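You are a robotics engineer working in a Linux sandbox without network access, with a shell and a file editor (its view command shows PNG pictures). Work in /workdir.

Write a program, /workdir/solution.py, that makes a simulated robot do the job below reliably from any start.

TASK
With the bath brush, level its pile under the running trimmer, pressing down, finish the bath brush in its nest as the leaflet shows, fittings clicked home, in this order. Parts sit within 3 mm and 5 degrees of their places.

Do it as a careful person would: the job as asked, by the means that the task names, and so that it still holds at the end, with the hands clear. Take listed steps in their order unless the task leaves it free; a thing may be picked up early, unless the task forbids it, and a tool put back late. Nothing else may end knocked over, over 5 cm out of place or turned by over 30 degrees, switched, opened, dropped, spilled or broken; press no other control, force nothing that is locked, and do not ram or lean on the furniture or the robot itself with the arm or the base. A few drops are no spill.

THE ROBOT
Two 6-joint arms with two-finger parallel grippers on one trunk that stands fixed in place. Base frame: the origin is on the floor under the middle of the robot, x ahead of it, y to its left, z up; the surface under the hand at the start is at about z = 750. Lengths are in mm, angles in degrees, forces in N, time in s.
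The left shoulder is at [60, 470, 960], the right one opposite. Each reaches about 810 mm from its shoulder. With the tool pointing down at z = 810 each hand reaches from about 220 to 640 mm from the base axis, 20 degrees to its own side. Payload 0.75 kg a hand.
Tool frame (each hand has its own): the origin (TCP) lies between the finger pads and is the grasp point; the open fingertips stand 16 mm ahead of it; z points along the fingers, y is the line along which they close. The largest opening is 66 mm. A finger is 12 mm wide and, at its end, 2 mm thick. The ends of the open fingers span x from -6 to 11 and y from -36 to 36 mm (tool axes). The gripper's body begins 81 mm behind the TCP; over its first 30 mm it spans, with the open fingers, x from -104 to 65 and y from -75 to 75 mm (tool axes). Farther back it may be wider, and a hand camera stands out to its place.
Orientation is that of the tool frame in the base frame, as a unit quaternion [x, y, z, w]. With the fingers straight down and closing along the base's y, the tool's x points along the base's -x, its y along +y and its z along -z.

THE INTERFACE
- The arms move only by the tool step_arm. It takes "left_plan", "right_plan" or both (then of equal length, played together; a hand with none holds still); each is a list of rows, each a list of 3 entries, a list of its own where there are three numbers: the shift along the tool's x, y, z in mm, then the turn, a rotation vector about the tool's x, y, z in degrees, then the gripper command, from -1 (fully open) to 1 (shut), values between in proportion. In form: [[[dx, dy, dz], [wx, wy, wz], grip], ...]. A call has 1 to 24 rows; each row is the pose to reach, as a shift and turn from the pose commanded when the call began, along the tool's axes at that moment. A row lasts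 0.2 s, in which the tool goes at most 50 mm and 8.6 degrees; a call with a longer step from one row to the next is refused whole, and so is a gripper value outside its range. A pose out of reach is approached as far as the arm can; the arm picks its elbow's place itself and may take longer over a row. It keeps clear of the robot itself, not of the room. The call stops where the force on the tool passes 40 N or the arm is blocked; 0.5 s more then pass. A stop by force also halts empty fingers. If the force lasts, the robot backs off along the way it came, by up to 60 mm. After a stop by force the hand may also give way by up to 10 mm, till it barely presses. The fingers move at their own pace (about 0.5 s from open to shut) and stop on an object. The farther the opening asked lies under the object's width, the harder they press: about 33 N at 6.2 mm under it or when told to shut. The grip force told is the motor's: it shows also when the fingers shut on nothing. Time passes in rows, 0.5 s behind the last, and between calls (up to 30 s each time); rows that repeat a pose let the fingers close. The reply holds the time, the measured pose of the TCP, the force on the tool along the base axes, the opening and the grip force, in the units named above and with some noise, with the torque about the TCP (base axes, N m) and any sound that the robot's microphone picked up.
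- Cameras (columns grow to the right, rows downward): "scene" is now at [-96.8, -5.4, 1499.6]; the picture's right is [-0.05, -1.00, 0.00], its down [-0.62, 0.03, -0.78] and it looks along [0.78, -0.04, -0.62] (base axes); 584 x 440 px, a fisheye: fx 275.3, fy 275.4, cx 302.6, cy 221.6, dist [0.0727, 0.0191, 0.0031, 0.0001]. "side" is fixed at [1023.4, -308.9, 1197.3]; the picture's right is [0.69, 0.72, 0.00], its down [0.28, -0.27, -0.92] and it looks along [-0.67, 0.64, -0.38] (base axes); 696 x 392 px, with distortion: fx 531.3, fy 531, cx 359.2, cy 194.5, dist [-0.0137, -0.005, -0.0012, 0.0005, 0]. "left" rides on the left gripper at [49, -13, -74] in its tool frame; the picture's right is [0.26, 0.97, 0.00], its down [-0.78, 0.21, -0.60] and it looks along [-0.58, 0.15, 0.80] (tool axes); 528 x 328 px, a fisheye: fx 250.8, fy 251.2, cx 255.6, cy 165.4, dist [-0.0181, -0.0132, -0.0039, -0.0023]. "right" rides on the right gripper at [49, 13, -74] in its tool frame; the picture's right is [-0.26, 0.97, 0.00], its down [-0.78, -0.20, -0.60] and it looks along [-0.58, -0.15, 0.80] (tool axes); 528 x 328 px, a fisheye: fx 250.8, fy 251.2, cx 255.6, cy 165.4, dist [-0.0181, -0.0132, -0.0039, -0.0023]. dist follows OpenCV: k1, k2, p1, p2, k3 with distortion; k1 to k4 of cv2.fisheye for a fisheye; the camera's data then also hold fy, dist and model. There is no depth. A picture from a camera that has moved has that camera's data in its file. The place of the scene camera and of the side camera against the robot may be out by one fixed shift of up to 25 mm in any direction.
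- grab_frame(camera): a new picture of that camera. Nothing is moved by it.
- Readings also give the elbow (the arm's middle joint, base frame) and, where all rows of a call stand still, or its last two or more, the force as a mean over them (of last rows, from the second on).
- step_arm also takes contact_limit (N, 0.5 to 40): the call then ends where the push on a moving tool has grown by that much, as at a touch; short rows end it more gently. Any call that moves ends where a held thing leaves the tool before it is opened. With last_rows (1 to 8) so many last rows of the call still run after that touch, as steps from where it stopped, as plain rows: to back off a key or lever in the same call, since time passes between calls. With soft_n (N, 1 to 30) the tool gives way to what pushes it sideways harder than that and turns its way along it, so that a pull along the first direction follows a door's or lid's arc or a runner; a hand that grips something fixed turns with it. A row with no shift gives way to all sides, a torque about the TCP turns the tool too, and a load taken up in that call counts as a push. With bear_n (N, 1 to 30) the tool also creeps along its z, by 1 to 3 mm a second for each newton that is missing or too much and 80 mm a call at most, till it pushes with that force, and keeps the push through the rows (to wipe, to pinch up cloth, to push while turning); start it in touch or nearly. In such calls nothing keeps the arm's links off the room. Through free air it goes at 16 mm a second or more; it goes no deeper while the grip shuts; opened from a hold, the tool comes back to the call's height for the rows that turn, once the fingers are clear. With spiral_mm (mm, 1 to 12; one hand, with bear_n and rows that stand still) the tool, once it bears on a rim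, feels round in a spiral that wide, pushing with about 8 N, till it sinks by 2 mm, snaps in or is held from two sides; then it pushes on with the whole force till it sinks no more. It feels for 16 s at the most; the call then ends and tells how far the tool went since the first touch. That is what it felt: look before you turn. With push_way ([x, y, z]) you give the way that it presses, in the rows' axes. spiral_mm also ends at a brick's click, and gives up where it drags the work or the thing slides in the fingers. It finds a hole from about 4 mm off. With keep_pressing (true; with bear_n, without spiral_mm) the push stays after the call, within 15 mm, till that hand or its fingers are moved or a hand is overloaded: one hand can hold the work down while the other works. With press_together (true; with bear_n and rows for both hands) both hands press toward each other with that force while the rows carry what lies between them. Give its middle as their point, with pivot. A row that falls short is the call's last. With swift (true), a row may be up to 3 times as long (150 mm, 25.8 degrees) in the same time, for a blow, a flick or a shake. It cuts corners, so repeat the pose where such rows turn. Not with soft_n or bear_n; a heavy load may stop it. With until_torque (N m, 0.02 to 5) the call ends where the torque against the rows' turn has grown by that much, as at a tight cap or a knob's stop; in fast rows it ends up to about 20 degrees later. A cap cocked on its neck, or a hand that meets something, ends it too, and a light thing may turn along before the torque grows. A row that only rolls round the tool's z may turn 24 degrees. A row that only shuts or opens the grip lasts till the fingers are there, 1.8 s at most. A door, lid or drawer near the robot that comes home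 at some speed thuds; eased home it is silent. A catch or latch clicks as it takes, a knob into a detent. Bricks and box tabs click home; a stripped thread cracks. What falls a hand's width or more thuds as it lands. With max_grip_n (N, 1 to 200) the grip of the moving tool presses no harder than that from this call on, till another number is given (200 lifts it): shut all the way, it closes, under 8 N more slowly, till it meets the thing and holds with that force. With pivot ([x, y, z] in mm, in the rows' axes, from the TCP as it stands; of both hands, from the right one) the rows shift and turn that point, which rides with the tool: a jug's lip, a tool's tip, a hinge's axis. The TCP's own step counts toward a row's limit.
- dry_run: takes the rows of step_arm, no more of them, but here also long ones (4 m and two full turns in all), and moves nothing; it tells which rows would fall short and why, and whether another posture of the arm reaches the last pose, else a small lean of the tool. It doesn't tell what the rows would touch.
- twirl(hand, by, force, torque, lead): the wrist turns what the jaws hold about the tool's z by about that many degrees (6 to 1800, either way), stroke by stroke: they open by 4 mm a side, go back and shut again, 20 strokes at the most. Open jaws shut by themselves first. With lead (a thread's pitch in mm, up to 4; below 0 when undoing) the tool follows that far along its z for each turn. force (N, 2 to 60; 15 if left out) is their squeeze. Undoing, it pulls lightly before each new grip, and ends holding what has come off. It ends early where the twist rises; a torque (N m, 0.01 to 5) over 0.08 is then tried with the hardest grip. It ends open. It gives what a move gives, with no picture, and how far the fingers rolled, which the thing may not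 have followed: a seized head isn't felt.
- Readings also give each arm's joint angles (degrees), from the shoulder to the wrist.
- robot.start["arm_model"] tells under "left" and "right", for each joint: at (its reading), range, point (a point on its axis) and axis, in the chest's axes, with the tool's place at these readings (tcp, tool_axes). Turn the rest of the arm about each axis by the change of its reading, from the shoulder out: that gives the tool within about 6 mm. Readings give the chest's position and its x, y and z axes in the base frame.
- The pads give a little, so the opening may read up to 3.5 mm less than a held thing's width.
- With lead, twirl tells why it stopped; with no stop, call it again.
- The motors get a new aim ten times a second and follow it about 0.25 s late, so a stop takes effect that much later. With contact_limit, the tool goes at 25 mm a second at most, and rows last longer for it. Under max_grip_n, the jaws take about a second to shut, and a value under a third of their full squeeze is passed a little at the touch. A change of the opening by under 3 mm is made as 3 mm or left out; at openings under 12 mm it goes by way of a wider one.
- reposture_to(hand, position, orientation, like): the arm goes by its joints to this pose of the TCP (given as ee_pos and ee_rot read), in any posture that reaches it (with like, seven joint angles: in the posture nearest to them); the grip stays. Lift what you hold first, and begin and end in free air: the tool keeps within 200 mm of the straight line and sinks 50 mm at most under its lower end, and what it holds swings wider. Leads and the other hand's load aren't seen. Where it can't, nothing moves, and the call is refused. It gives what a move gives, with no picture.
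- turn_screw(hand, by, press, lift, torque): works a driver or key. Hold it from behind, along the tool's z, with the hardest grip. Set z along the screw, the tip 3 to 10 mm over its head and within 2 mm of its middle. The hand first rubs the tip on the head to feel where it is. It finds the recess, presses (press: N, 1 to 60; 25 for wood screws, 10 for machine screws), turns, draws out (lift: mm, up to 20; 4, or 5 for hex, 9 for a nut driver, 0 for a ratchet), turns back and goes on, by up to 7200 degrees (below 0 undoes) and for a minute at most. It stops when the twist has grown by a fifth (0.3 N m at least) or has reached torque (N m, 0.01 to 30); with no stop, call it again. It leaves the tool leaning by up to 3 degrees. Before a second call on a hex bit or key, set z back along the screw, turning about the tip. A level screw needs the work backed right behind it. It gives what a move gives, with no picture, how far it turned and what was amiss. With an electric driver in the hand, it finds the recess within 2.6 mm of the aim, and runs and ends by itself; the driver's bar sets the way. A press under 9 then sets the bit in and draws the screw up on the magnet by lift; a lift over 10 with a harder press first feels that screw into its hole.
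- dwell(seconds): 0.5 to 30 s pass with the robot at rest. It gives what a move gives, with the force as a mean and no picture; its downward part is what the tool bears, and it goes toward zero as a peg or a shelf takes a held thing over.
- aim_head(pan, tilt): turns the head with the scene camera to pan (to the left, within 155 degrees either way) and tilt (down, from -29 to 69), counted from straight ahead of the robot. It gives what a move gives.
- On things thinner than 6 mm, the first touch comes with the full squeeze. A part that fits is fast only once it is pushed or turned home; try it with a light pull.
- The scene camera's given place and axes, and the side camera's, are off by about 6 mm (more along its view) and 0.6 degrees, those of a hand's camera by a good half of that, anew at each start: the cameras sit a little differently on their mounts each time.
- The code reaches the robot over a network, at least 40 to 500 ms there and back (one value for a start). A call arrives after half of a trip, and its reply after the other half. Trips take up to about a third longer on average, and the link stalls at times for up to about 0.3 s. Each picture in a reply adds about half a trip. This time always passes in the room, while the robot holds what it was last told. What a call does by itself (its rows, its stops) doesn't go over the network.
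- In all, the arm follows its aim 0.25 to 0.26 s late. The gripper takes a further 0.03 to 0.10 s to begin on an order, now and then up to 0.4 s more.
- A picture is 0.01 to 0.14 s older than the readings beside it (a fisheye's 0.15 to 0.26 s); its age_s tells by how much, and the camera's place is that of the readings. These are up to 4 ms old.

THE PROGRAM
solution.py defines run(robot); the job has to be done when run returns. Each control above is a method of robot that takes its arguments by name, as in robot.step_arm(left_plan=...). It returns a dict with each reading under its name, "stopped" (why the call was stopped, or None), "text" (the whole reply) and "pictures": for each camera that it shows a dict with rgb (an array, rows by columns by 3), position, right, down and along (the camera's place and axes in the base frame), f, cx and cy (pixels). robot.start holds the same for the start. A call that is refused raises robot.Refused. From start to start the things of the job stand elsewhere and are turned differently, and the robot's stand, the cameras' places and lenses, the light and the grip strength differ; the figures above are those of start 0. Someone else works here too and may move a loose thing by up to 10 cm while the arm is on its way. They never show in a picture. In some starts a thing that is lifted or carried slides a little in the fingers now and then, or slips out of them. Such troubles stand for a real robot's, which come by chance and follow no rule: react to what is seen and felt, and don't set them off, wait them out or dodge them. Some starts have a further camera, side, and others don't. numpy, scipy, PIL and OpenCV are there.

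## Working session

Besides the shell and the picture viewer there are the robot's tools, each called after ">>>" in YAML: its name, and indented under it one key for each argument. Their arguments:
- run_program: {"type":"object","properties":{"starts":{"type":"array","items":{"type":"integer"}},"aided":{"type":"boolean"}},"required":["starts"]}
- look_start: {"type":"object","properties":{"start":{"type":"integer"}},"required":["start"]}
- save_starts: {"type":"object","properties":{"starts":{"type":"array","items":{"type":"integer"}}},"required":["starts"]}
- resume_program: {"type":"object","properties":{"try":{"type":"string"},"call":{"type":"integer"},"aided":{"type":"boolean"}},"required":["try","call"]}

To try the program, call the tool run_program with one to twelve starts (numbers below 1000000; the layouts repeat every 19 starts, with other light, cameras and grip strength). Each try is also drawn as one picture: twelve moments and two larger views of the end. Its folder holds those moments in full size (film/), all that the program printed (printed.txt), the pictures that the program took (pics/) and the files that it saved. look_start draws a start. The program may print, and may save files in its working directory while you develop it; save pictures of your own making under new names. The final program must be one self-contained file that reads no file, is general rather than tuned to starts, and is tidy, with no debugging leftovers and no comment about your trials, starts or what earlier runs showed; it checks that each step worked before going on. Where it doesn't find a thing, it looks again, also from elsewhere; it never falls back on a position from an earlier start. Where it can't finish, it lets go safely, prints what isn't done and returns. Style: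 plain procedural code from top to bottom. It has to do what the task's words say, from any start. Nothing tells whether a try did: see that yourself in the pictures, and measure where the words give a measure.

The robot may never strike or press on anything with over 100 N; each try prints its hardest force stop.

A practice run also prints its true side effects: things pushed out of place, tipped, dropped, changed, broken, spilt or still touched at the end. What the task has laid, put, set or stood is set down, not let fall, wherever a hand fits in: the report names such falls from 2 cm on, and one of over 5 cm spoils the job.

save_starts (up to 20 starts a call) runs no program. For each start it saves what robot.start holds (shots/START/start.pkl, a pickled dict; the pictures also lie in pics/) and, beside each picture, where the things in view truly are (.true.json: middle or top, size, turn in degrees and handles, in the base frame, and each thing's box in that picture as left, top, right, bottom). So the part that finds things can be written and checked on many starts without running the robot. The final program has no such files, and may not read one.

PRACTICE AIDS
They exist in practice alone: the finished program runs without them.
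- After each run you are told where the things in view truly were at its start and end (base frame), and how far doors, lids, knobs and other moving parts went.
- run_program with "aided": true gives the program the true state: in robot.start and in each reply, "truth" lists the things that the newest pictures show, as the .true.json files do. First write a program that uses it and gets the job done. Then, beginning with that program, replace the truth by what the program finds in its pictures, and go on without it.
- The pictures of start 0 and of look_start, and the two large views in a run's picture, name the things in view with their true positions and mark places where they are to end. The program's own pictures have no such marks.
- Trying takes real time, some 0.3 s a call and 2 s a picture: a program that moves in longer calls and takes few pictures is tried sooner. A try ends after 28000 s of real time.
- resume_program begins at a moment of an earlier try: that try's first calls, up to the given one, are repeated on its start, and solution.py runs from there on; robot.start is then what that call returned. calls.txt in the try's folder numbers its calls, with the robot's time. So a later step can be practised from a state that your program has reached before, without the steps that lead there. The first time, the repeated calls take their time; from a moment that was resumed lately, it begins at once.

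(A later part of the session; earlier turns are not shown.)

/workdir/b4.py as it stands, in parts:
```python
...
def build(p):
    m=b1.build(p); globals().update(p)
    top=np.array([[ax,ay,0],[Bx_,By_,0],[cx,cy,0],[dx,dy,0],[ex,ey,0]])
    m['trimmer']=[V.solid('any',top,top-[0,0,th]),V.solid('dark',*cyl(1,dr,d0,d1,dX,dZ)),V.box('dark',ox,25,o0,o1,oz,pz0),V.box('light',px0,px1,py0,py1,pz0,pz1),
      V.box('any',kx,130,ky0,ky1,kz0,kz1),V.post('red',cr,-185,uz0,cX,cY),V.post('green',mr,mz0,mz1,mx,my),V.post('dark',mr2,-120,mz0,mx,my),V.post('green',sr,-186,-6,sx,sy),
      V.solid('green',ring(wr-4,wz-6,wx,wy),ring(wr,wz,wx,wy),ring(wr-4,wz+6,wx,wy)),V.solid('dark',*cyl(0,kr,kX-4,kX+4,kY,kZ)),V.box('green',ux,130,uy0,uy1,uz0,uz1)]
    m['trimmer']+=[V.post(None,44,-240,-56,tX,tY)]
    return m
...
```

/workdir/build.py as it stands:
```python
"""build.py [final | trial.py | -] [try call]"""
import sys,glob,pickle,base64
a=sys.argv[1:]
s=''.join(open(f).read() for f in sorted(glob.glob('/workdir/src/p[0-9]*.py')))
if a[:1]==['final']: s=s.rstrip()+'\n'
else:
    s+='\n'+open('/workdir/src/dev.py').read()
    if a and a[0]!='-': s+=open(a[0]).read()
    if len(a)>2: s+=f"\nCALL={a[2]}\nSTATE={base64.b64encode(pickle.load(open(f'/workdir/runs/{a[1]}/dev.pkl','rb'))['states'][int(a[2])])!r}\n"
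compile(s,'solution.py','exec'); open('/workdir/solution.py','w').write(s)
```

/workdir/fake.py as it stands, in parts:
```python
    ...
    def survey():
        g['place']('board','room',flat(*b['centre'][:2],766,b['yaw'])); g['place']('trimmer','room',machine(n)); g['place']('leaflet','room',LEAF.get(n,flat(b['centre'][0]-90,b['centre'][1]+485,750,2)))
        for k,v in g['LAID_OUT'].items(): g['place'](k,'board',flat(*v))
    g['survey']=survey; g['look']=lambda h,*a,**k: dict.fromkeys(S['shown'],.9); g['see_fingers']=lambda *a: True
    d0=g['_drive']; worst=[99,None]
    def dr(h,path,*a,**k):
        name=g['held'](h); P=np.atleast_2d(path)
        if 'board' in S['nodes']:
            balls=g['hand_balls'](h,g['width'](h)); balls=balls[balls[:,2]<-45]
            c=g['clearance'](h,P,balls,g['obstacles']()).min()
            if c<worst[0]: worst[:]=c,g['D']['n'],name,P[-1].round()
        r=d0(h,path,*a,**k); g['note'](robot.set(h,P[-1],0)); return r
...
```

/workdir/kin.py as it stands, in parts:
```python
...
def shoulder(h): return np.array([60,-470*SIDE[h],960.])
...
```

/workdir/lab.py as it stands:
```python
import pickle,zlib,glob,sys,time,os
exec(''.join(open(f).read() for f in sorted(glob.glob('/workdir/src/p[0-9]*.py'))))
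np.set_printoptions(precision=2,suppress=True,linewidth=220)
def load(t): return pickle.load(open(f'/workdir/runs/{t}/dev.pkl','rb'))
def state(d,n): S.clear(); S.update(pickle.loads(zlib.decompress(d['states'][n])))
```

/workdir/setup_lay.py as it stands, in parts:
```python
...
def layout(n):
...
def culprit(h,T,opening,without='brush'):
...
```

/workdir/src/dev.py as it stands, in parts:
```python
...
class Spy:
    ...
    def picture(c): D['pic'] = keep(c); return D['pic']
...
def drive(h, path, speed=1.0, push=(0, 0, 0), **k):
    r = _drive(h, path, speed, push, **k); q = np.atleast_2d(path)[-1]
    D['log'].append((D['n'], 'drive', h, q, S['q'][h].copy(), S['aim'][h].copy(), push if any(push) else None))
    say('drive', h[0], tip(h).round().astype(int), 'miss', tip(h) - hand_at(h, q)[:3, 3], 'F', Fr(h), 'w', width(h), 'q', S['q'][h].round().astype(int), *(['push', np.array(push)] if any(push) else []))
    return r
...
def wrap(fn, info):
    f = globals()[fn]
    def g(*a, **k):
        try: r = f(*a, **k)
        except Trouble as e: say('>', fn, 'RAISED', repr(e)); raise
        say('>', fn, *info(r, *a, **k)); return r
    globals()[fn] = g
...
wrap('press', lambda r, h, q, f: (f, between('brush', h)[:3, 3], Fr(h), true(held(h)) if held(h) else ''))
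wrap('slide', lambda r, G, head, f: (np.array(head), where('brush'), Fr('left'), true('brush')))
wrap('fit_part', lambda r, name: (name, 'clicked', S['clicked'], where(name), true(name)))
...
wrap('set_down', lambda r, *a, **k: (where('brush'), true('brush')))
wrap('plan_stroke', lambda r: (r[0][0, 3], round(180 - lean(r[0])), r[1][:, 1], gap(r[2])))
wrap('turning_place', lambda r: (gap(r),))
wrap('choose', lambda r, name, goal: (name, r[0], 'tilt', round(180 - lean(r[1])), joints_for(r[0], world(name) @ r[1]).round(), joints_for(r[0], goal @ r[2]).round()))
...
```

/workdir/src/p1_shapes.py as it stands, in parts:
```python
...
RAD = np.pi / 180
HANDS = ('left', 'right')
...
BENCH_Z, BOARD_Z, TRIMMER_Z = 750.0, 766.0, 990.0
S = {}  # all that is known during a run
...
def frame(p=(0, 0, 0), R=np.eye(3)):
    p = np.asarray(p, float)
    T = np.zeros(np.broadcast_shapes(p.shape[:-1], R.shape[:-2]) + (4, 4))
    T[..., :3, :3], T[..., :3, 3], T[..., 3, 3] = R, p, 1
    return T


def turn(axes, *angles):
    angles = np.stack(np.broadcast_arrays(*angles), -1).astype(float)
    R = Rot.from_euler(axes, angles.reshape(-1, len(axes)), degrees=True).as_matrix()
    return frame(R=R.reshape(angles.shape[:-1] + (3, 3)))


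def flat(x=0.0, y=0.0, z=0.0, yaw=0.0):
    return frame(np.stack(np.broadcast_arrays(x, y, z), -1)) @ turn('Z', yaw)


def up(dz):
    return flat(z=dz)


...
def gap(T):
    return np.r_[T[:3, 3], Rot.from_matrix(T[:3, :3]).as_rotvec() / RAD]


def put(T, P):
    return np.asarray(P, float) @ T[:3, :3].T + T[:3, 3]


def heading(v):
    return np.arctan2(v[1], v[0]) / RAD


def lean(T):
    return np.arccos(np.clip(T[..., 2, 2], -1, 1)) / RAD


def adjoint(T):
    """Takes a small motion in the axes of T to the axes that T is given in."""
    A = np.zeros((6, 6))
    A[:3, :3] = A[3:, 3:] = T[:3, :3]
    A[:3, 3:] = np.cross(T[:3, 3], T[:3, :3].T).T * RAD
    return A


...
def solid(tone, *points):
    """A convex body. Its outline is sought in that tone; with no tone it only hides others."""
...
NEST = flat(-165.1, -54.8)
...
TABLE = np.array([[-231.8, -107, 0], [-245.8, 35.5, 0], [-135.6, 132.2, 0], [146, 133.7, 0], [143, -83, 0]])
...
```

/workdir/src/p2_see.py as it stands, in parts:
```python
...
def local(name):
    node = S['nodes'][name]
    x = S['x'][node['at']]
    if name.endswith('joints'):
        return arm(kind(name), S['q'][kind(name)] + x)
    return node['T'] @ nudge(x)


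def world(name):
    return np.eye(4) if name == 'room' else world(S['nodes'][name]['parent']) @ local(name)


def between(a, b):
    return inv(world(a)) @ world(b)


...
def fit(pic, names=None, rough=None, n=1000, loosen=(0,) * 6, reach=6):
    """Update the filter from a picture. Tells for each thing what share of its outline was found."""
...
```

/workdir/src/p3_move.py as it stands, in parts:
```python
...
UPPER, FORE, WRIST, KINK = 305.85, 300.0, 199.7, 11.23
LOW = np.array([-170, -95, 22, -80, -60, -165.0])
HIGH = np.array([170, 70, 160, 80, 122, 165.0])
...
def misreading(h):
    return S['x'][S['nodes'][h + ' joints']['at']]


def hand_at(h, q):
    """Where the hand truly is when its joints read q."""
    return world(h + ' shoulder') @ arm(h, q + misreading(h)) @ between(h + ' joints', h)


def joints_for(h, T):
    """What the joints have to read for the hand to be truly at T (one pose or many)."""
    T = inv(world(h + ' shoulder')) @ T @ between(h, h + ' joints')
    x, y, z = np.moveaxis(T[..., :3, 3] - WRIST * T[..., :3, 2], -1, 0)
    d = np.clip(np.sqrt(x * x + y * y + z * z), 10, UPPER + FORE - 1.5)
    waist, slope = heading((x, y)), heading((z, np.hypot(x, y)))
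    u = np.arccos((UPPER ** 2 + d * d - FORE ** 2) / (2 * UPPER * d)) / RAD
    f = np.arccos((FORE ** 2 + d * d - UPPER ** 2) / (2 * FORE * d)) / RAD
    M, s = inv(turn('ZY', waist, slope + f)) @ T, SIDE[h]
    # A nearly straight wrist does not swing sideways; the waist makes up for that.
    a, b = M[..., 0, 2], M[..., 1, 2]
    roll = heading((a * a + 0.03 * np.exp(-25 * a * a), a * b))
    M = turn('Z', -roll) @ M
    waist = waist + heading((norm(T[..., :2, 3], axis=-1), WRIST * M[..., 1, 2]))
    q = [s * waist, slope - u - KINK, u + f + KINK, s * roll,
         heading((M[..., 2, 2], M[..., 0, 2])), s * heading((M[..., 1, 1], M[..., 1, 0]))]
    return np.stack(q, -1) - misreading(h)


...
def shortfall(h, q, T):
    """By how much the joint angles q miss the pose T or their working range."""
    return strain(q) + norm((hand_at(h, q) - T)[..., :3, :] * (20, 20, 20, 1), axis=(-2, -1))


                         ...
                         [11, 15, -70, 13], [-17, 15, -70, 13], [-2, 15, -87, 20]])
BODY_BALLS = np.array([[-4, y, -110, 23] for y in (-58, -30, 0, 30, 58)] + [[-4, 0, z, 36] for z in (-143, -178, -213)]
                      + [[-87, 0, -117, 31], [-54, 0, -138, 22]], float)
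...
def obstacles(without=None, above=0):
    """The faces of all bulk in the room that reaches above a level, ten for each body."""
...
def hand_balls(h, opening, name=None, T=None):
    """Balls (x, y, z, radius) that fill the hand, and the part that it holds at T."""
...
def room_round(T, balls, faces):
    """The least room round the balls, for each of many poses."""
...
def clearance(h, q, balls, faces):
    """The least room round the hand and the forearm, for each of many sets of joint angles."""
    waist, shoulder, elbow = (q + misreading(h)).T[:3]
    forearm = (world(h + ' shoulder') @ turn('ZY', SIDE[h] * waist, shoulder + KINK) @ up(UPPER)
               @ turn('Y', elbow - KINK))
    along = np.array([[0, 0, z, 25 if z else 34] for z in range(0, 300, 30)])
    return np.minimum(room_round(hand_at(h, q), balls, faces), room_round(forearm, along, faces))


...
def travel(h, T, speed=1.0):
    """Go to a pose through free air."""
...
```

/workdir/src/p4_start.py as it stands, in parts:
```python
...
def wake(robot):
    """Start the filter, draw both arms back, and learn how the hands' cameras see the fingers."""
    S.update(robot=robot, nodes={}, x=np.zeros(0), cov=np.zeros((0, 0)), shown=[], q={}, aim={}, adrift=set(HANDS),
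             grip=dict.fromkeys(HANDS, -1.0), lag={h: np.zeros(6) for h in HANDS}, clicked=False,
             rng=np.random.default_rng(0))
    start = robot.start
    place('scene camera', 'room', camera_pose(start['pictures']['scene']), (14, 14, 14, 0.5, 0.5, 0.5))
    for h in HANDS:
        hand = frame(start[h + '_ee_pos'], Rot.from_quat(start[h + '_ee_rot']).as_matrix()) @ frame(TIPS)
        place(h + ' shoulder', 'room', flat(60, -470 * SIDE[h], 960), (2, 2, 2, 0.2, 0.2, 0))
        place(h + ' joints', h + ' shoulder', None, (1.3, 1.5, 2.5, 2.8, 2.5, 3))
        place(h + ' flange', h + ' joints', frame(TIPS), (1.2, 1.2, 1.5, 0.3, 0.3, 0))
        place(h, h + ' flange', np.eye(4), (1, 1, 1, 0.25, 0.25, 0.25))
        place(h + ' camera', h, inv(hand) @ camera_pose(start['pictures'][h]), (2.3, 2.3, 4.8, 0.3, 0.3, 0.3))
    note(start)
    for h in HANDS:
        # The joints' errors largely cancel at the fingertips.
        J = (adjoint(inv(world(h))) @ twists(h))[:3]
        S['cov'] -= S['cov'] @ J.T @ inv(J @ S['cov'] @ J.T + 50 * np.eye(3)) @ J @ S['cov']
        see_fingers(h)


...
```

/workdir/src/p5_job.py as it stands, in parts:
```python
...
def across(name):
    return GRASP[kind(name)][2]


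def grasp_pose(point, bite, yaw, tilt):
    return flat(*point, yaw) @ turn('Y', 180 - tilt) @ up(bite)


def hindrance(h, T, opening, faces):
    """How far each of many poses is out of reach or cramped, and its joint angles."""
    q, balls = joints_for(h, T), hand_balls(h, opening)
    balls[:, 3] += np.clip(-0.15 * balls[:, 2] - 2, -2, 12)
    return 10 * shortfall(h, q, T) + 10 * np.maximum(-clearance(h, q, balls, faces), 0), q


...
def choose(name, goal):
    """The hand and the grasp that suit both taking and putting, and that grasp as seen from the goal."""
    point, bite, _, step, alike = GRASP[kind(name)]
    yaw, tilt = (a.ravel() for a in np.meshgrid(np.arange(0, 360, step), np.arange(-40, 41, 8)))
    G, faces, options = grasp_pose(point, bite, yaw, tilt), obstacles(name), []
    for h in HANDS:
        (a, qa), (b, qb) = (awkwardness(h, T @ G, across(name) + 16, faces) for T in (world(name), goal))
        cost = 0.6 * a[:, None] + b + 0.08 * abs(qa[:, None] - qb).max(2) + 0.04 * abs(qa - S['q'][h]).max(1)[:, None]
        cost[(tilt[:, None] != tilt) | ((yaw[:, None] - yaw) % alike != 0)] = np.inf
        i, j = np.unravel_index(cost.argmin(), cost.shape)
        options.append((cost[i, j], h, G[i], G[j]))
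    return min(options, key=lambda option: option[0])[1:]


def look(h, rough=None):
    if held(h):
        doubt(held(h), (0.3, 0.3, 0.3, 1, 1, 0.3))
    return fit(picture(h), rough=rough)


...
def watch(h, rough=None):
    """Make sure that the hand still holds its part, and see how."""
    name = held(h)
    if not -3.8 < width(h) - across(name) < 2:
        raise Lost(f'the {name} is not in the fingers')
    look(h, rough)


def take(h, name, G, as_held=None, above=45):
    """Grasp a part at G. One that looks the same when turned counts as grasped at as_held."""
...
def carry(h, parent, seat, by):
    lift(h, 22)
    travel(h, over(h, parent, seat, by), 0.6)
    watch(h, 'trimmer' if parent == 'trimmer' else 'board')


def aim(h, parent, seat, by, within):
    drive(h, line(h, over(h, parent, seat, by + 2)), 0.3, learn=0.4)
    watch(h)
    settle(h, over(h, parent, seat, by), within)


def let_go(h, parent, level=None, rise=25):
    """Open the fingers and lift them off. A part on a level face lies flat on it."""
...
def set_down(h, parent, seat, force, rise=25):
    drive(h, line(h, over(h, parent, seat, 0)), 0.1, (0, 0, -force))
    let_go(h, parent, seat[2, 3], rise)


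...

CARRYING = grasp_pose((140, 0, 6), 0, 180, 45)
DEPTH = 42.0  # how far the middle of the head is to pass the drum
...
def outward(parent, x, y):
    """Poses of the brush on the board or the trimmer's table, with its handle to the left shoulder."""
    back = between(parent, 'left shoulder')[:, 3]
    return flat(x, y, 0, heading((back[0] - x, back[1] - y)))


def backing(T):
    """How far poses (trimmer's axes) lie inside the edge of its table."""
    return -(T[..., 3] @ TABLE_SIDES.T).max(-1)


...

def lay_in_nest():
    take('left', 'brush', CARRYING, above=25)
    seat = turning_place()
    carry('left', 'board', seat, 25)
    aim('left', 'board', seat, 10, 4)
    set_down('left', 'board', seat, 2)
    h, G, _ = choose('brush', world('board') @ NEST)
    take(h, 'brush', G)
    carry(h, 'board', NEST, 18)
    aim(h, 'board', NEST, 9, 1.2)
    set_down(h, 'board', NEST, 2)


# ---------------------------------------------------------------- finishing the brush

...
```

```bash
cd /workdir && python - <<'E'
p='src/p3_move.py'; s=open(p).read()
s=s.replace("LOW = np.array([-170, -95, 22,","LOW = np.array([-170, -95, 27,")
s=s.replace("d = np.clip(np.sqrt(x * x + y * y + z * z), 10, UPPER + FORE - 1.5)","stretched = (UPPER + FORE) * np.cos((LOW[2] + misreading(h)[2] - KINK) * RAD / 2)\n    d = np.clip(np.sqrt(x * x + y * y + z * z), 10, stretched)")
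open(p,'w').write(s)
E
cat > /tmp/o.py <<'E'
exec(open('setup_lay.py').read())
DEPTH=38
def plan_stroke():
    x = np.array([-55, -30, -5, 12, 26, DEPTH])
    ends = [(y, bend, skew, early) for y in range(-14, 15, 7) for bend in (-14, 0, 14, 28) for skew in range(0, 17, 4) for early in (0, 1)]
    y, bend, skew, early = np.array(ends).T[..., None]
    y, skew = y + bend * np.clip(x / DEPTH, 0, 1) ** 1.5, skew * np.maximum(early, np.linspace(0, 1, 6))
    tracks, options = outward('trimmer', x + 0 * y, y) @ turn('Z', skew), []
    balls = hand_balls('left', 34); low, tall = obstacles('brush', TRIMMER_Z - 80), obstacles('brush', TRIMMER_Z + 12)
    for along in (166, 174, 182, 189):
        for tilt in range(46, 79, 4):
            G = grasp_pose((along, 0, 11.5), 0, 180, tilt)
            T = tracks.reshape(-1, 4, 4) @ G; q = joints_for('left', world('trimmer') @ T); H = hand_at('left', q)
            lack = np.array([(20 - room_round(H, balls, tall))/2, (10 - clearance('left', q, balls[:1], tall))/2, (14 - room_round(H, balls[-1:], low))/1.5, 4-room_round(H,balls,low),
                             (55 - q[:, 2]) / 3, (10 - backing(T)) / 6, abs(q[:, 3]) / 20])
            cost = 10 * shortfall('left', q, world('trimmer') @ T) + (np.maximum(lack, 0) ** 2).sum(0)
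            cost = cost.reshape(y.shape).sum(1) + (y[:, 2:] ** 2).sum(1) / 100
            options.append((cost.min() + (along - 166) ** 2 / 8 + tilt/2, G, tracks[cost.argmin()],ends[cost.argmin()],q.reshape(-1,6,6)[cost.argmin()]))
    return min(options, key=lambda option: option[0])
for n in (9,1,3,0,2,11,17,6,7,5):
    layout(n); t=time.time(); c,G,track,e,q=plan_stroke(); t=time.time()-t
    print(n,'cost',round(c),'along',G[0,3],'tilt',round(180-lean(G)),e,'back',backing(track@G).astype(int),'q4',q[:,3].astype(int),'q5',q[:,4].astype(int),round(t,1))
    T=world('trimmer')@track[-1]@G
    q,s,cu=culprit('left',T,34); print('      ',q[2],s,cu[:3],'cam',room_round(T[None],hand_balls('left',34)[-1:],obstacles('brush')).round())
E
python /tmp/o.py | cut -c1-180
```

```text
9 cost 49 along 166.0 tilt 54 (-7, 14, 16, 0) back [ 4 26 48 63 75 86] q4 [  0 -11 -19 -24 -28 -30] q5 [19 22 27 32 37 42] 0.8
       46.0 0.0 [(8, 'trimmer', 0, (2, 18, -3)), (17, 'trimmer', 3, (-4, 58, -110)), (42, 'trimmer', 2, (-2, 32, -87))] cam [16.]
1 cost 79 along 174.0 tilt 54 (-7, 28, 16, 0) back [-5 15 36 50 58 65] q4 [  0 -10 -17 -23 -27 -30] q5 [20 24 29 33 38 44] 0.8
       42.0 0.0 [(8, 'trimmer', 0, (2, 18, -3)), (18, 'trimmer', 3, (-4, 58, -110)), (32, 'trimmer', 2, (-17, 32, -70))] cam [16.]
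3 cost 159 along 189.0 tilt 62 (-14, 14, 8, 0) back [-13   5  25  38  46  54] q4 [  0  -8 -14 -18 -21 -23] q5 [10 14 18 22 26 30] 0.7
       41.0 0.0 [(8, 'trimmer', 0, (2, 18, -3)), (8, 'leaflet', 0, 'forearm'), (16, 'trimmer', 3, (11, 32, -70))] cam [16.]
0 cost 90 along 182.0 tilt 74 (-14, 14, 0, 0) back [ 2 20 37 47 53 57] q4 [0 0 0 0 0 0] q5 [-7 -4  0  2  5  7] 0.7
       49.0 0.0 [(7, 'trimmer', 0, (2, 18, -3)), (14, 'trimmer', 3, (-17, 32, -70)), (25, 'trimmer', 2, (6, 28, -39))] cam [12.]
2 cost 283 along 189.0 tilt 66 (-14, 28, 12, 0) back [-16   3  23  35  42  47] q4 [  0 -14 -24 -29 -33 -34] q5 [ 7 11 17 22 27 32] 0.6
       31.0 0.0 [(6, 'leaflet', 0, 'forearm'), (7, 'trimmer', 0, (2, 18, -3)), (13, 'trimmer', 3, (-17, 32, -70))] cam [20.]
11 cost 171 along 189.0 tilt 78 (-7, -14, 0, 0) back [-12   4  22  35  48  61] q4 [0 0 0 0 0 0] q5 [-13  -9  -5  -2   0   4] 0.7
       43.0 0.0 [(2, 'trimmer', 0, (11, -32, -70)), (12, 'leaflet', 0, 'forearm'), (14, 'trimmer', 3, (-2, 32, -87))] cam [12.]
17 cost 477 along 189.0 tilt 78 (14, 28, 0, 0) back [-39 -21  -4   3   6   2] q4 [0 0 0 0 0 0] q5 [-11  -8  -4  -1   0   0] 0.6
       51.0 0.0 [(1, 'leaflet', 0, 'forearm'), (2, 'trimmer', 2, (-8, 23, -25)), (2, 'trimmer', 3, (-17, 32, -70))] cam [28.]
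6 cost 360 along 189.0 tilt 74 (-14, 28, 4, 0) back [-11   6  25  34  38  39] q4 [  0   0  -7 -14 -19 -21] q5 [-3  0  5  9 13 16] 0.7
       33.0 0.6 [(6, 'trimmer', 0, (2, 18, -3)), (6, 'trimmer', 3, (-15, 30, -56)), (7, 'leaflet', 0, 'forearm')] cam [31.]
7 cost 512 along 189.0 tilt 78 (0, 28, 4, 0) back [-24  -6  11  21  24  26] q4 [  0   2  -3 -12 -19 -23] q5 [-7 -3  2  7 11 14] 0.7
       27.0 2.1 [(2, 'trimmer', 0, (8, -32, -56)), (6, 'trimmer', 3, (-17, 32, -70)), (6, 'leaflet', 0, 'forearm')] cam [28.]
5 cost 1030 along 189.0 tilt 78 (14, 28, 8, 0) back [-37 -18   0  11  16  19] q4 [  0   0 -18 -27 -34 -40] q5 [-4  0  8 14 16 17] 0.7
       27.0 21.2 [(0, 'trimmer', 0, (4, -20, -13)), (5, 'leaflet', 0, 'forearm'), (15, 'trimmer', 3, (-15, 30, -56))] cam [28.]
```

```bash
cd /workdir && python - <<'E'
p='src/p5_job.py'; s=open(p).read()
a=s.index("CARRYING = grasp_pose"); b=s.index("def lay_in_nest")
s=s[:a]+'''CARRYING = grasp_pose((145, 0, 6.5), 0, 180, 50)
STROKE = np.array([-55, -30, -5, 12, 26, 38])  # how far the middle of the head has passed the drum
TABLE_SIDES = solid(None, TABLE + (0, 0, 500), TABLE - (0, 0, 500))['planes']


def outward(parent, x, y, skew):
    """Poses of the brush on the board or the trimmer's table, with its handle to the left shoulder."""
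    back = between(parent, 'left shoulder')[:, 3]
    return flat(x, y, 0, heading((back[0] - x, back[1] - y)) + skew)


def backing(T):
    """How far poses (trimmer's axes) lie inside the edge of its table."""
    return -(T[..., 3] @ TABLE_SIDES.T).max(-1)


def lacking(*amounts):
    return (np.maximum(amounts, 0) ** 2).sum(0)


def turning_place():
    """A free place on the board where the left hand can hold the brush from behind."""
    x, y, skew = grid(np.arange(-180, 181, 10.0), np.arange(-72, 73, 9.0), (-20, -10, 0, 10, 20))
    seats = outward('board', x, y, skew)
    body = np.array([[0, 0, 4, 42]] + [[along, 0, 4, 18] for along in range(50, 190, 15)])
    room = room_round(world('board') @ seats, body, obstacles('brush', BOARD_Z + 4))
    overhang = (abs(seats @ (90, 0, 0, 1))[:, :2] - (229, 109)).max(1)
    cost, q = hindrance('left', world('board') @ seats @ CARRYING, 56, obstacles('brush'))
    cost += lacking(22 - room, overhang + 10) + abs(y) / 20 + abs(q[:, 2] - 125) / 3 + abs(skew) / 3
    return seats[cost.argmin()]


def plan_stroke():
    """The grasp at the handle's end and the track of the brush with which the arm reaches far enough.

    The hand has to pass the trimmer's column, and its camera, which hangs low, the table. The
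    fingertips should be over the table, so that pressing does not tip the brush.
    """
    y, bend, skew = (a[:, None] for a in grid(range(-14, 15, 7), (-14, 0, 14, 28), range(0, 17, 4)))
    y = y + bend * np.maximum(STROKE / STROKE[-1], 0) ** 1.5
    tracks = outward('trimmer', STROKE, y, skew * np.linspace(0, 1, len(STROKE)))
    balls, options = hand_balls('left', across('brush')), []
    low, tall = obstacles('brush', TRIMMER_Z - 80), obstacles('brush', TRIMMER_Z + 12)
    for along, tilt in zip(*grid((166, 174, 182, 189), range(46, 79, 4))):
        G = grasp_pose((along, 0, 11.5), 0, 180, tilt)
        T = tracks.reshape(-1, 4, 4) @ G
        q = joints_for('left', world('trimmer') @ T)
        hand = hand_at('left', q)
        cost = 20 * shortfall('left', q, world('trimmer') @ T) + lacking(
            (20 - room_round(hand, balls, tall)) / 2, (10 - clearance('left', q, balls[:1], tall)) / 2,
            (14 - room_round(hand, balls[-1:], low)) / 1.5, 4 - room_round(hand, balls, low),
            (55 - q[:, 2]) / 3, (10 - backing(T)) / 6, abs(q[:, 3]) / 20, abs(y.ravel()) / 11)
        cost = cost.reshape(y.shape).sum(1)
        options.append((cost.min() + (along - 166) ** 2 / 8 + tilt / 2, G, tracks[cost.argmin()]))
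    return min(options, key=lambda option: option[0])[1:]


def at_edge(track, along):
    """The pose before the start of a track at which that point of the brush is over the table's edge."""
    seats = track[0] @ flat(np.arange(300.0))
    return seats[backing(seats @ flat(along)) > 0][-1]


def slide(seat, G, force):
    """Slide the brush over the trimmer's table, bearing down as hard as will not tip it over the edge."""
    force = min(force, 70 / max(5 - backing(seat @ G), 1))
    T = world('trimmer') @ seat @ G
    way = (T - world('left'))[:2, 3]
    path = np.linspace(S['q']['left'], joints_for('left', T), 3)
    return drive('left', path, 0.12, np.r_[0.3 * (force + 1) * way / (norm(way) + 2), -force])


def to_trimmer():
    seat = turning_place()
    h, G, _ = choose('brush', world('board') @ seat)
    take(h, 'brush', G)
    carry(h, 'board', seat, 14)
    set_down(h, 'board', seat, 2)
    take('left', 'brush', CARRYING)
    carry('left', 'trimmer', at_edge(plan_stroke()[1], -12), 50)
    G, track = plan_stroke()
    aim('left', 'trimmer', at_edge(track, -12), 4, 4)
    aim('left', 'trimmer', at_edge(track, 85), 2, 4)
    set_down('left', 'trimmer', at_edge(track, 85), 0.5)
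    return G, track


def level_pile():
    G, track = to_trimmer()
    take('left', 'brush', G, above=25)
    slide(track[0], G, 0.5)
    for seat in [*track, track[-1], *track[-2::-1]]:
        slide(seat, G, 5)
    slide(track[0], G, 0.5)
    slide(at_edge(track, 85), G, 0.5)
    watch('left')
    let_go('left', 'trimmer', 0)


'''+s[b:]
s=s.replace("yaw, tilt = (a.ravel() for a in np.meshgrid(np.arange(0, 360, step), np.arange(-40, 41, 8)))","yaw, tilt = grid(range(0, 360, step), range(-40, 41, 8))")
open(p,'w').write(s)
p='src/p1_shapes.py'; s=open(p).read()
s=s.replace('''def adjoint(T):''','''def grid(*values):
    return [a.ravel() for a in np.meshgrid(*values)]


def adjoint(T):''')
open(p,'w').write(s)
p='src/p4_start.py'; s=open(p).read()
s=s.rstrip()+'''
    for h in HANDS:
        fit(picture(h), rough='board')


'''
open(p,'w').write(s)
p='src/dev.py'; s=open(p).read()
s=s.replace("wrap('slide', lambda r, G, head, f: (np.array(head), where","wrap('slide', lambda r, seat, G, f: (seat[:2, 3], where")
s=s.replace("r[1][:, 1], gap(r[2])))","r[1][:, 1, 3], gap(r[1][-1])[5].round()))")
open(p,'w').write(s)
E
python build.py - && python fake.py turning_place,plan_stroke 0 1 2 3 4 5 6 7 8 9 10 11 12 13 14 15 16 17 18 2>&1 | grep -v "^==" | cut -c1-150 | awk '/turning/{if(!t++)print;next} /plan_str/{if(!p++)print;next} /^cpu/{t=0;p=0} {print}'
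```

```text
[0 0s] > turning_place [   0.    72.     0.    -0.    -0.  -116.7]
[17 39s] > plan_stroke 182.0 74 [-14.  -14.  -14.  -11.5  -6.1   0. ] 162.0
cpu 6.4 clock 392 least room [np.float64(7.22076416015625), 32, 'brush', array([18., 40., 66., -0., -0., -0.])]
[0 0s] > turning_place [  10.    72.     0.    -0.    -0.  -161.6]
[17 40s] > plan_stroke 174.0 54 [-7.  -7.  -7.  -2.   8.8 21. ] 172.0
cpu 5.8 clock 388 least room [np.float64(-10.538314819335938), 15, None, array([ 27.,  26., 139., -55., -40.,  16.])]
[0 0s] > turning_place [  20.    72.     0.    -0.    -0.  -129.3]
[17 38s] > plan_stroke 189.0 66 [-14.  -14.  -14.   -9.    1.8  14. ] 166.0
cpu 6.4 clock 394 least room [np.float64(5.45782470703125), 34, 'brush', array([ 32.,  48.,  47., -30.,  22.,  33.])]
[0 0s] > turning_place [  20.    72.     0.    -0.    -0.  -129.6]
[17 39s] > plan_stroke 189.0 62 [-14.  -14.  -14.  -11.5  -6.1   0. ] 164.0
cpu 6.1 clock 390 least room [np.float64(5.628753662109375), 20, 'brush', array([ 26.,   5., 106.,   0.,  19.,  -0.])]
[0 0s] > turning_place [  20.    72.     0.    -0.    -0.  -129.7]
[17 40s] > plan_stroke 182.0 62 [-7.  -7.  -7.  -2.   8.8 21. ] 169.0
cpu 6.3 clock 391 least room [np.float64(7.2298431396484375), 19, 'brush', array([ 26.,   6., 106.,   0.,  19.,  -0.])]
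[0 0s] > turning_place [  20.    72.     0.    -0.    -0.  -134.2]
[19 49s] > plan_stroke 189.0 78 [14.  14.  14.  19.  29.8 42. ] 158.0
cpu 5.9 clock 389 least room [np.float64(-10.430252075195312), 36, 'brush', array([ 27.,  63.,  27., -23.,  14.,  24.])]
[0 0s] > turning_place [ -10.    63.     0.    -0.    -0.  -115.6]
[17 38s] > plan_stroke 189.0 78 [-7.  -7.  -7.  -2.   8.8 21. ] 158.0
cpu 5.8 clock 394 least room [np.float64(-7.5530548095703125), 35, 'brush', array([20., 55., 42.,  0.,  5., -0.])]
[0 0s] > turning_place [ -10.    45.     0.    -0.    -0.  -116.6]
[17 39s] > plan_stroke 189.0 78 [14.  14.  14.  19.  29.8 42. ] 156.0
cpu 5.8 clock 378 least room [np.float64(-8.403419494628906), 35, 'brush', array([22., 59., 34.,  0.,  9., -0.])]
[0 0s] > turning_place [  20.    72.     0.    -0.    -0.  -132.4]
[17 39s] > plan_stroke 182.0 62 [-7.  -7.  -7.  -2.   8.8 21. ] 169.0
cpu 5.5 clock 414 least room [np.float64(4.2314453125), 20, 'brush', array([ 26.,   6., 106.,   0.,  19.,  -0.])]
[0 0s] > turning_place [  20.    72.     0.    -0.    -0.  -135.9]
[17 40s] > plan_stroke 166.0 54 [-7.  -7.  -7.  -4.5  0.9  7. ] 174.0
cpu 5.3 clock 385 least room [np.float64(-5.604644775390625), 14, None, array([ 47.,  22., 156.,   0., -48.,  -0.])]
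[0 0s] > turning_place [   0.    54.     0.    -0.    -0.  -120.6]
[17 39s] > plan_stroke 189.0 78 [14.  14.  14.  19.  29.8 42. ] 156.0
cpu 5.7 clock 378 least room [np.float64(-7.0222320556640625), 35, 'brush', array([22., 59., 34.,  0.,  9., -0.])]
[0 0s] > turning_place [  10.    72.     0.    -0.    -0.  -119.9]
[17 38s] > plan_stroke 189.0 78 [ -7.   -7.   -7.   -9.5 -14.9 -21. ] 158.0
cpu 6.1 clock 403 least room [np.float64(2.294189453125), 34, 'brush', array([20., 46., 59., -0., -3.,  0.])]
[0 0s] > turning_place [  20.    72.     0.    -0.    -0.  -131.1]
[17 38s] > plan_stroke 182.0 62 [-7.  -7.  -7.  -2.   8.8 21. ] 169.0
cpu 5.9 clock 381 least room [np.float64(-7.20037841796875), 20, 'brush', array([ 26.,   6., 106.,   0.,  19.,  -0.])]
[0 0s] > turning_place [  20.    72.     0.    -0.    -0.  -136.2]
[17 39s] > plan_stroke 166.0 54 [-7.  -7.  -7.  -4.5  0.9  7. ] 174.0
cpu 5.7 clock 383 least room [np.float64(-8.028549194335938), 14, None, array([ 47.,  22., 157.,  -0., -48.,   0.])]
[0 0s] > turning_place [  10.    54.     0.    -0.    -0.  -166.6]
[13 33s] > take RAISED Trouble('the left arm cannot reach')
Traceback (most recent call last):
  File "solution.py", line 1235, in run
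    (globals().get('trial') or _run)(robot)
    ~~~~~~~~~~~~~~~~~~~~~~~~~~~~~~~~^^^^^^^
  File "solution.py", line 1143, in run
    level_pile()
    ~~~~~~~~~~^^
  File "solution.py", line 1067, in level_pile
    G, track = to_trimmer()
               ~~~~~~~~~~^^
  File "solution.py", line 1057, in to_trimmer
    take('left', 'brush', CARRYING)
    ~~~~^^^^^^^^^^^^^^^^^^^^^^^^^^^
  File "/workdir/fake.py", line 45, in take
    def take(h,name,*a,**k): S['fakew']=g['across'](name); return t0(h,name,*a,**k)
                                                                  ~~^^^^^^^^^^^^^^^
  File "solution.py", line 1201, in g
    try: r = f(*a, **k)
             ~^^^^^^^^^
  File "solution.py", line 927, in take
    travel(h, up(above) @ world(name) @ G)
    ~~~~~~^^^^^^^^^^^^^^^^^^^^^^^^^^^^^^^^
  File "solution.py", line 781, in travel
    raise Trouble(f'the {h} arm cannot reach')
Trouble: the left arm cannot reach

cpu 0.6 clock 33 least room [np.float64(16.0), 5, None, array([ 49.,  50.,  65.,   0.,  65., 141.])]
[0 0s] > turning_place [-180.    45.     0.     0.     0.     2.1]
[16 33s] > plan_stroke 166.0 54 [-7.  -7.  -7.  -4.5  0.9  7. ] 174.0
cpu 5.1 clock 359 least room [np.float64(2.4974899291992188), 14, None, array([ 49.,  29., 130., -57., -36.,  23.])]
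[0 0s] > turning_place [  10.    72.     0.    -0.    -0.  -125.6]
[17 39s] > plan_stroke 182.0 62 [-7.  -7.  -7.  -2.   8.8 21. ] 169.0
cpu 6.1 clock 391 least room [np.float64(9.361846923828125), 35, 'brush', array([ 29.,  52.,  37., -31.,  35.,  36.])]
[0 0s] > turning_place [-150.    45.     0.     0.     0.     9.5]
[17 36s] > plan_stroke 189.0 78 [14.  14.  14.  19.  29.8 42. ] 152.0
cpu 6.0 clock 380 least room [np.float64(0.502532958984375), 34, 'brush', array([26., 50., 51., -0.,  1.,  0.])]
[0 0s] > turning_place [   0.    72.     0.    -0.    -0.  -117.1]
[17 38s] > plan_stroke 189.0 78 [ -7.   -7.   -7.   -9.5 -14.9 -21. ] 158.0
cpu 6.1 clock 391 least room [np.float64(2.294189453125), 33, 'brush', array([20., 46., 59., -0., -3.,  0.])]
```

```bash
cd /workdir && python - <<'E'
p='src/p5_job.py'; s=open(p).read()
s=s.replace("CARRYING = grasp_pose((145, 0, 6.5), 0, 180, 50)\n","")
a=s.index("def turning_place"); b=s.index("def plan_stroke")
s=s[:a]+'''def turning_place(G):
    """A free place on the board where the left hand can hold the brush from behind, at G."""
    x, y, skew = grid(np.arange(-180, 181, 10.0), np.arange(-72, 73, 9.0), range(-30, 31, 10))
    seats = outward('board', x, y, skew)
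    body = np.array([[0, 0, 4, 42]] + [[along, 0, 4, 18] for along in range(50, 190, 15)])
    room = room_round(world('board') @ seats, body, obstacles('brush', BOARD_Z + 4))
    overhang = (abs(seats @ (90, 0, 0, 1))[:, :2] - (229, 109)).max(1)
    cost = lacking(22 - room, overhang + 10) + abs(y) / 20
    for above in (0, 45):
        cramped, q = hindrance('left', up(above) @ world('board') @ seats @ G, 56, obstacles('brush'))
        cost += cramped + lacking(q[:, 2] - 135, 70 - q[:, 2]) / 20 + abs(q[:, 3]) / 10
    return seats[cost.argmin()]


'''+s[b:]
a=s.index("def to_trimmer"); b=s.index("# ---------------------------------------------------------------- finishing")
s=s[:a]+'''def carrying_grasp():
    """The grasp nearest to the brush's middle with which it can be laid on the trimmer's table."""
    seat = world('trimmer') @ at_edge(plan_stroke()[1], 85)
    grasps = grasp_pose((np.linspace(110, 145, 8), 0, 6.5), 0, 180, np.linspace(22, 50, 8))
    easy = joints_for('left', up(20) @ seat @ grasps)[:, 2] > 48
    return grasps[easy.argmax() if easy.any() else -1]


def to_trimmer():
    C = carrying_grasp()
    seat = turning_place(C)
    h, G, _ = choose('brush', world('board') @ seat)
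    take(h, 'brush', G)
    carry(h, 'board', seat, 14)
    set_down(h, 'board', seat, 2)
    take('left', 'brush', C)
    carry('left', 'trimmer', at_edge(plan_stroke()[1], -12), 50)
    G, track = plan_stroke()
    aim('left', 'trimmer', at_edge(track, -12), 4, 4)
    aim('left', 'trimmer', at_edge(track, 85), 2, 4)
    set_down('left', 'trimmer', at_edge(track, 85), 0.5)
    return G, track


def level_pile():
    G, track = to_trimmer()
    take('left', 'brush', G, above=25)
    slide(track[0], G, 0.5)
    for seat in [*track, track[-1], *track[-2::-1]]:
        slide(seat, G, 5)
    slide(track[0], G, 0.5)
    slide(at_edge(track, 85), G, 0.5)
    watch('left')
    let_go('left', 'trimmer', 0)


def lay_in_nest():
    C = carrying_grasp()
    take('left', 'brush', C, above=25)
    seat = turning_place(C)
    carry('left', 'board', seat, 25)
    aim('left', 'board', seat, 10, 4)
    set_down('left', 'board', seat, 2)
    h, G, _ = choose('brush', world('board') @ NEST)
    take(h, 'brush', G)
    carry(h, 'board', NEST, 18)
    aim(h, 'board', NEST, 9, 1.2)
    set_down(h, 'board', NEST, 2)


'''+s[b:]
open(p,'w').write(s)
p='src/dev.py'; s=open(p).read()
s=s.replace("wrap('turning_place', lambda r: (gap(r),))","wrap('turning_place', lambda r, G: (gap(r)[[0, 1, 5]], G[0, 3], joints_for('left', world('board') @ r @ G).round()))")
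open(p,'w').write(s)
p='fake.py'; s=open(p).read()
s=s.replace("if c<worst[0]: worst[:]=c,g['D']['n'],name,P[-1].round()","if c<12: worst.append((g['D']['n'],int(c)))").replace("worst=[99,None]","worst=[]")
open(p,'w').write(s)
E
cat > fakeall.sh <<'E'
python build.py - && (python fake.py $1 0 1 2 3 4 5 6 7 8 9 >/tmp/f1 2>&1 & python fake.py $1 10 11 12 13 14 15 16 17 18 >/tmp/f2 2>&1; wait); cat /tmp/f1 /tmp/f2
E
bash fakeall.sh turning_place | cut -c1-150 | awk '/turning/{if(!t++)printf "%s",substr($0,23);next} /^==/{printf "%s ",$3;next} /^cpu/{t=0;p=0} {print}'
```

```text
0  [  20.    72.  -128.4] 130.0 [ 37.  21. 136.  -0. -15.  -0.]cpu 21.0 clock 392 least room [(31, 7), (32, 7), (33, 7), (34, 7), (35, 7), (36, 7), (37, 7), (38, 7), (39, 7), (40, 7), (41, 7)]
1  [  10.    72.  -171.6] 120.0 [ 33.  25. 120.  55.  26. -97.]cpu 18.8 clock 394 least room []
2  [  20.   63. -140.] 135.0 [ 51.  25. 130.  -0. -17.   0.]cpu 21.2 clock 392 least room [(33, 5), (34, 5), (35, 5), (36, 5), (37, 5), (38, 5), (39, 5)]
3  [  20.    63.  -140.3] 130.0 [ 49.  21. 135.  -0. -14.   0.]cpu 15.3 clock 388 least room [(33, 10), (34, 10), (35, 8), (36, 8), (37, 8), (38, 10), (39, 10)]
4  [  20.    63.  -140.5] 130.0 [ 46.  20. 137.   0. -16.  -0.]cpu 23.4 clock 391 least room [(35, 9), (36, 9), (37, 9)]
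5  [  20.    72.  -134.2] 145.0 [ 61.  36. 111.  39. -21. -26.]cpu 20.0 clock 389 least room [(21, 5), (22, 6), (25, 10), (26, -1), (27, -9), (28, -9), (30, -9), (31, 4), (32, 4), (33, 1), (34, -5), (35, -8), (36,
6  [  20.   72. -137.] 140.0 [ 46.  26. 133.   0. -25.  -0.]cpu 15.7 clock 395 least room [(19, 8), (20, 10), (24, -2), (25, -2), (26, -2), (28, -2), (30, 10), (31, 10), (32, 3), (33, 2), (34, -2), (35, -7), (3
7  [  20.    72.  -136.7] 145.0 [ 49.  30. 128.  -0. -28.   0.]cpu 15.8 clock 375 least room [(15, 11), (23, 11), (24, 2), (25, 2), (26, 2), (28, 2), (30, 9), (31, 3), (32, 1), (33, 0), (34, -8), (35, -8), (36, -8
8  [  20.    54.  -143.8] 130.0 [ 52.  23. 130.  -0. -12.   0.]cpu 18.9 clock 411 least room [(33, 10), (34, 10), (35, 8), (36, 8), (37, 8), (38, 10), (39, 10)]
9  [  10.    72.  -165.1] 115.0 [ 28.  20. 128.  51.  24. -95.]cpu 4.9 clock 398 least room [(45, 11)]
10  [  20.    72.  -130.5] 145.0 [ 59.  31. 125.  33. -28. -17.]cpu 17.7 clock 378 least room [(20, 0), (21, 4), (24, 10), (25, -6), (26, -6), (27, -6), (29, -6), (30, 8), (31, 0), (32, 0), (33, -5), (34, -4), (35,
11  [ -10.    36.  -120.7] 135.0 [ 54.  21. 140.  33. -25. -15.]cpu 20.8 clock 403 least room [(25, 9), (26, 9), (27, 9), (29, 9), (33, 3), (34, 2), (35, 2), (36, 2), (37, 2), (38, 2), (39, 2), (40, 2), (41, 3), (4
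12  [  20.    54.  -142.5] 130.0 [ 53.  24. 129.  -0. -11.   0.]cpu 20.7 clock 380 least room [(19, 4), (24, -2), (25, -2), (26, -2), (28, -2), (30, 10), (31, 10), (35, 9), (36, 9), (37, 9), (41, 10), (42, 10), (43
13  [  10.    72.  -165.3] 115.0 [ 28.  20. 129.  52.  23. -96.]cpu 16.8 clock 398 least room [(46, 11)]
14  [  20.    36.  -148.5] 135.0 [ 57.  29. 121.  -0. -12.   0.]cpu 22.0 clock 381 least room [(19, 9), (25, 3), (26, 1), (28, 1), (43, 1), (46, 2)]
15  [-180.    45.    -7.9] 115.0 [ 55.  31. 106.  38.  29. -76.]cpu 15.0 clock 361 least room [(1, 10), (45, 11)]
16  [  20.    72.  -136.3] 130.0 [ 48.  22. 133.   0. -13.  -0.]cpu 20.3 clock 391 least room [(35, 9), (36, 9), (37, 9)]
17  [-170.    36.    19.7] 145.0 [ 70.  41. 100.  -0. -11.   0.]cpu 10.6 clock 377 least room [(13, 5), (14, -8), (15, -12), (17, -10), (18, 9), (23, 10), (24, 6), (25, 6), (26, 6), (28, 6), (29, 11), (30, 6), (31,
18  [ -10.    45.  -118.1] 135.0 [ 50.  19. 148.  31. -30. -10.]cpu 24.8 clock 395 least room [(33, 3), (34, 2), (35, 2), (36, 2), (37, 2), (38, 2), (39, 2), (40, 2), (41, 3)]
```

```bash
cd /workdir && python - <<'E'
p='src/p3_move.py'; s=open(p).read()
s=s.replace("[[-4, 0, z, 36] for z in (-143, -178, -213)]","[[-6, 0, z, 30] for z in (-143, -178)]")
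s=s.replace("along = np.array([[0, 0, z, 25 if z else 34] for z in range(0, 300, 30)])","along = np.array([[0, y, z, 21 if z else 32] for z in range(0, 301, 30) for y in (-14, 14)])")
open(p,'w').write(s)
p='src/p5_job.py'; s=open(p).read()
s=s.replace('''def look(h, rough=None):''','''def viewpoint(h, target, headings, slopes, distances):
    """The easiest pose from which a hand's camera looks past its fingers at a point, and its cost."""
    way, slope, distance, roll = grid(headings, slopes, distances, range(0, 360, 15))
    T = frame(target) @ turn('ZYZ', way, 90 + slope, roll) @ up(-distance) @ turn('X', -15) @ inv(local(h + ' camera'))
    q, balls = joints_for(h, T), hand_balls(h, 66)
    cost = 10 * shortfall(h, q, T) + lacking(35 - clearance(h, q, balls, obstacles()), (50 - q[:, 2]) / 3)
    cost += abs(q[:, 3]) / 5 + abs(q[:, 5]) / 20 + distance / 5
    return cost.min(), T[cost.argmin()]


def look(h, rough=None):''')
s=s.replace('''    take('left', 'brush', G, above=25)
    slide(track[0], G, 0.5)
    for seat in [*track, track[-1], *track[-2::-1]]:
        slide(seat, G, 5)
''','''    take('left', 'brush', G, above=25)
    S['grip']['right'] = -1.0
    travel('right', viewpoint('right', put(world('trimmer'), (-70, 0, 20)), range(50, 91, 10), (8, 14), (240, 280, 320))[1])
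    look('right', 'trimmer')
    slide(track[0], G, 0.5)
    for seat in [*track, track[-1]]:
        slide(seat, G, 5)
    look('right')
    look('left')
    for seat in track[-2::-1]:
        slide(seat, G, 5)
''').replace('''    watch('left')
    let_go('left', 'trimmer', 0)''','''    look('right')
    watch('left')
    let_go('left', 'trimmer', 0)''')
open(p,'w').write(s)
E
cat > x4.py <<'E'
def trial(robot):
    wake(robot); survey(); level_pile(); lay_in_nest()
E
export OPENBLAS_NUM_THREADS=1; sed -i '1s/^/export OPENBLAS_NUM_THREADS=1; /' fakeall.sh; python build.py x4.py && python fake.py "drive r" 0 5 | cut -c1-150 | tail -22
```

```text
cpu 1.7 clock 63 least room []
== layout 5
[4 10s] drive r [448  31 816] miss [ 0.  0. -0.] F [ 0 -1  0] w 56.0 q [ 48  59  39  11  70 135]
[5 12s] drive r [448  31 775] miss [-0.  0.  0.] F [ 0 -1  0] w 56.0 q [ 48  62  41  12  65 134]
[6 13s] drive r [448  31 771] miss [-0. -0.  0.] F [ 0 -1  0] w 56.0 q [ 48  63  41  12  65 133]
[8 16s] drive r [448  31 793] miss [-0. -0.  0.] F [ 0 -1  0] w 34 q [ 48  61  40  12  67 134]
[11 30s] drive r [413 -24 785] miss [-0. -0.  0.] F [ 0 -1  0] w 34 q [ 58  59  46 -16  79 -75]
[12 32s] drive r [413 -24 771] miss [ 0. -0.  0.] F [ 0 -1  0] w 34 q [ 58  60  46 -16  77 -75] push [ 0  0 -2]
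[14 36s] drive r [413 -24 796] miss [0. 0. 0.] F [ 0 -1  0] w 50.0 q [ 58  58  46 -16  80 -76]
[15 40s] drive r [ 114 -260 1100] miss [-0. -0. -0.] F [ 0 -1  0] w 50.0 q [ 75 -30 108   0  95  30]
[32 82s] drive r [ 742 -127 1031] miss [-0. -0.  0.] F [ 0 -1  0] w 66.0 q [  25   49   59  -16  -22 -121]
[51 137s] drive r [ 114 -260 1100] miss [0. 0. 0.] F [ 0 -1  0] w 66.0 q [ 75 -30 108   0  95  30]
[64 171s] drive r [413 -24 816] miss [0. 0. 0.] F [ 0 -1  0] w 56.0 q [51 53 49  0 78 95]
[65 172s] drive r [413 -24 775] miss [ 0.  0. -0.] F [ 0 -1  0] w 56.0 q [51 56 51  0 73 95]
[66 174s] drive r [413 -24 771] miss [-0. -0.  0.] F [ 0 -1  0] w 56.0 q [51 56 52  0 72 95]
[68 177s] drive r [413 -24 793] miss [0. 0. 0.] F [ 0 -1  0] w 34 q [51 55 51  0 75 95]
[70 186s] drive r [341  28 789] miss [0. 0. 0.] F [ 0 -1  0] w 34 q [ 61  57  47   0  76 -30]
[71 187s] drive r [341  28 782] miss [0. 0. 0.] F [ 0 -1  0] w 34 q [ 61  58  47   0  76 -30]
[72 188s] drive r [341  28 780] miss [-0. -0.  0.] F [ 0 -1  0] w 34 q [ 61  58  47   0  75 -30]
[73 190s] drive r [341  28 771] miss [0. 0. 0.] F [ 0 -1  0] w 34 q [ 61  59  47   0  74 -30] push [ 0  0 -2]
[75 193s] drive r [341  28 796] miss [ 0. -0.  0.] F [ 0 -1  0] w 50.0 q [ 61  57  46   0  77 -30]
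cpu 3.6 clock 193 least room [(21, 11), (25, 10), (26, 6), (27, -3), (28, -5), (32, -5), (33, -1), (34, -1), (35, -1), (36, -6), (37, -6), (38, -9), (
```

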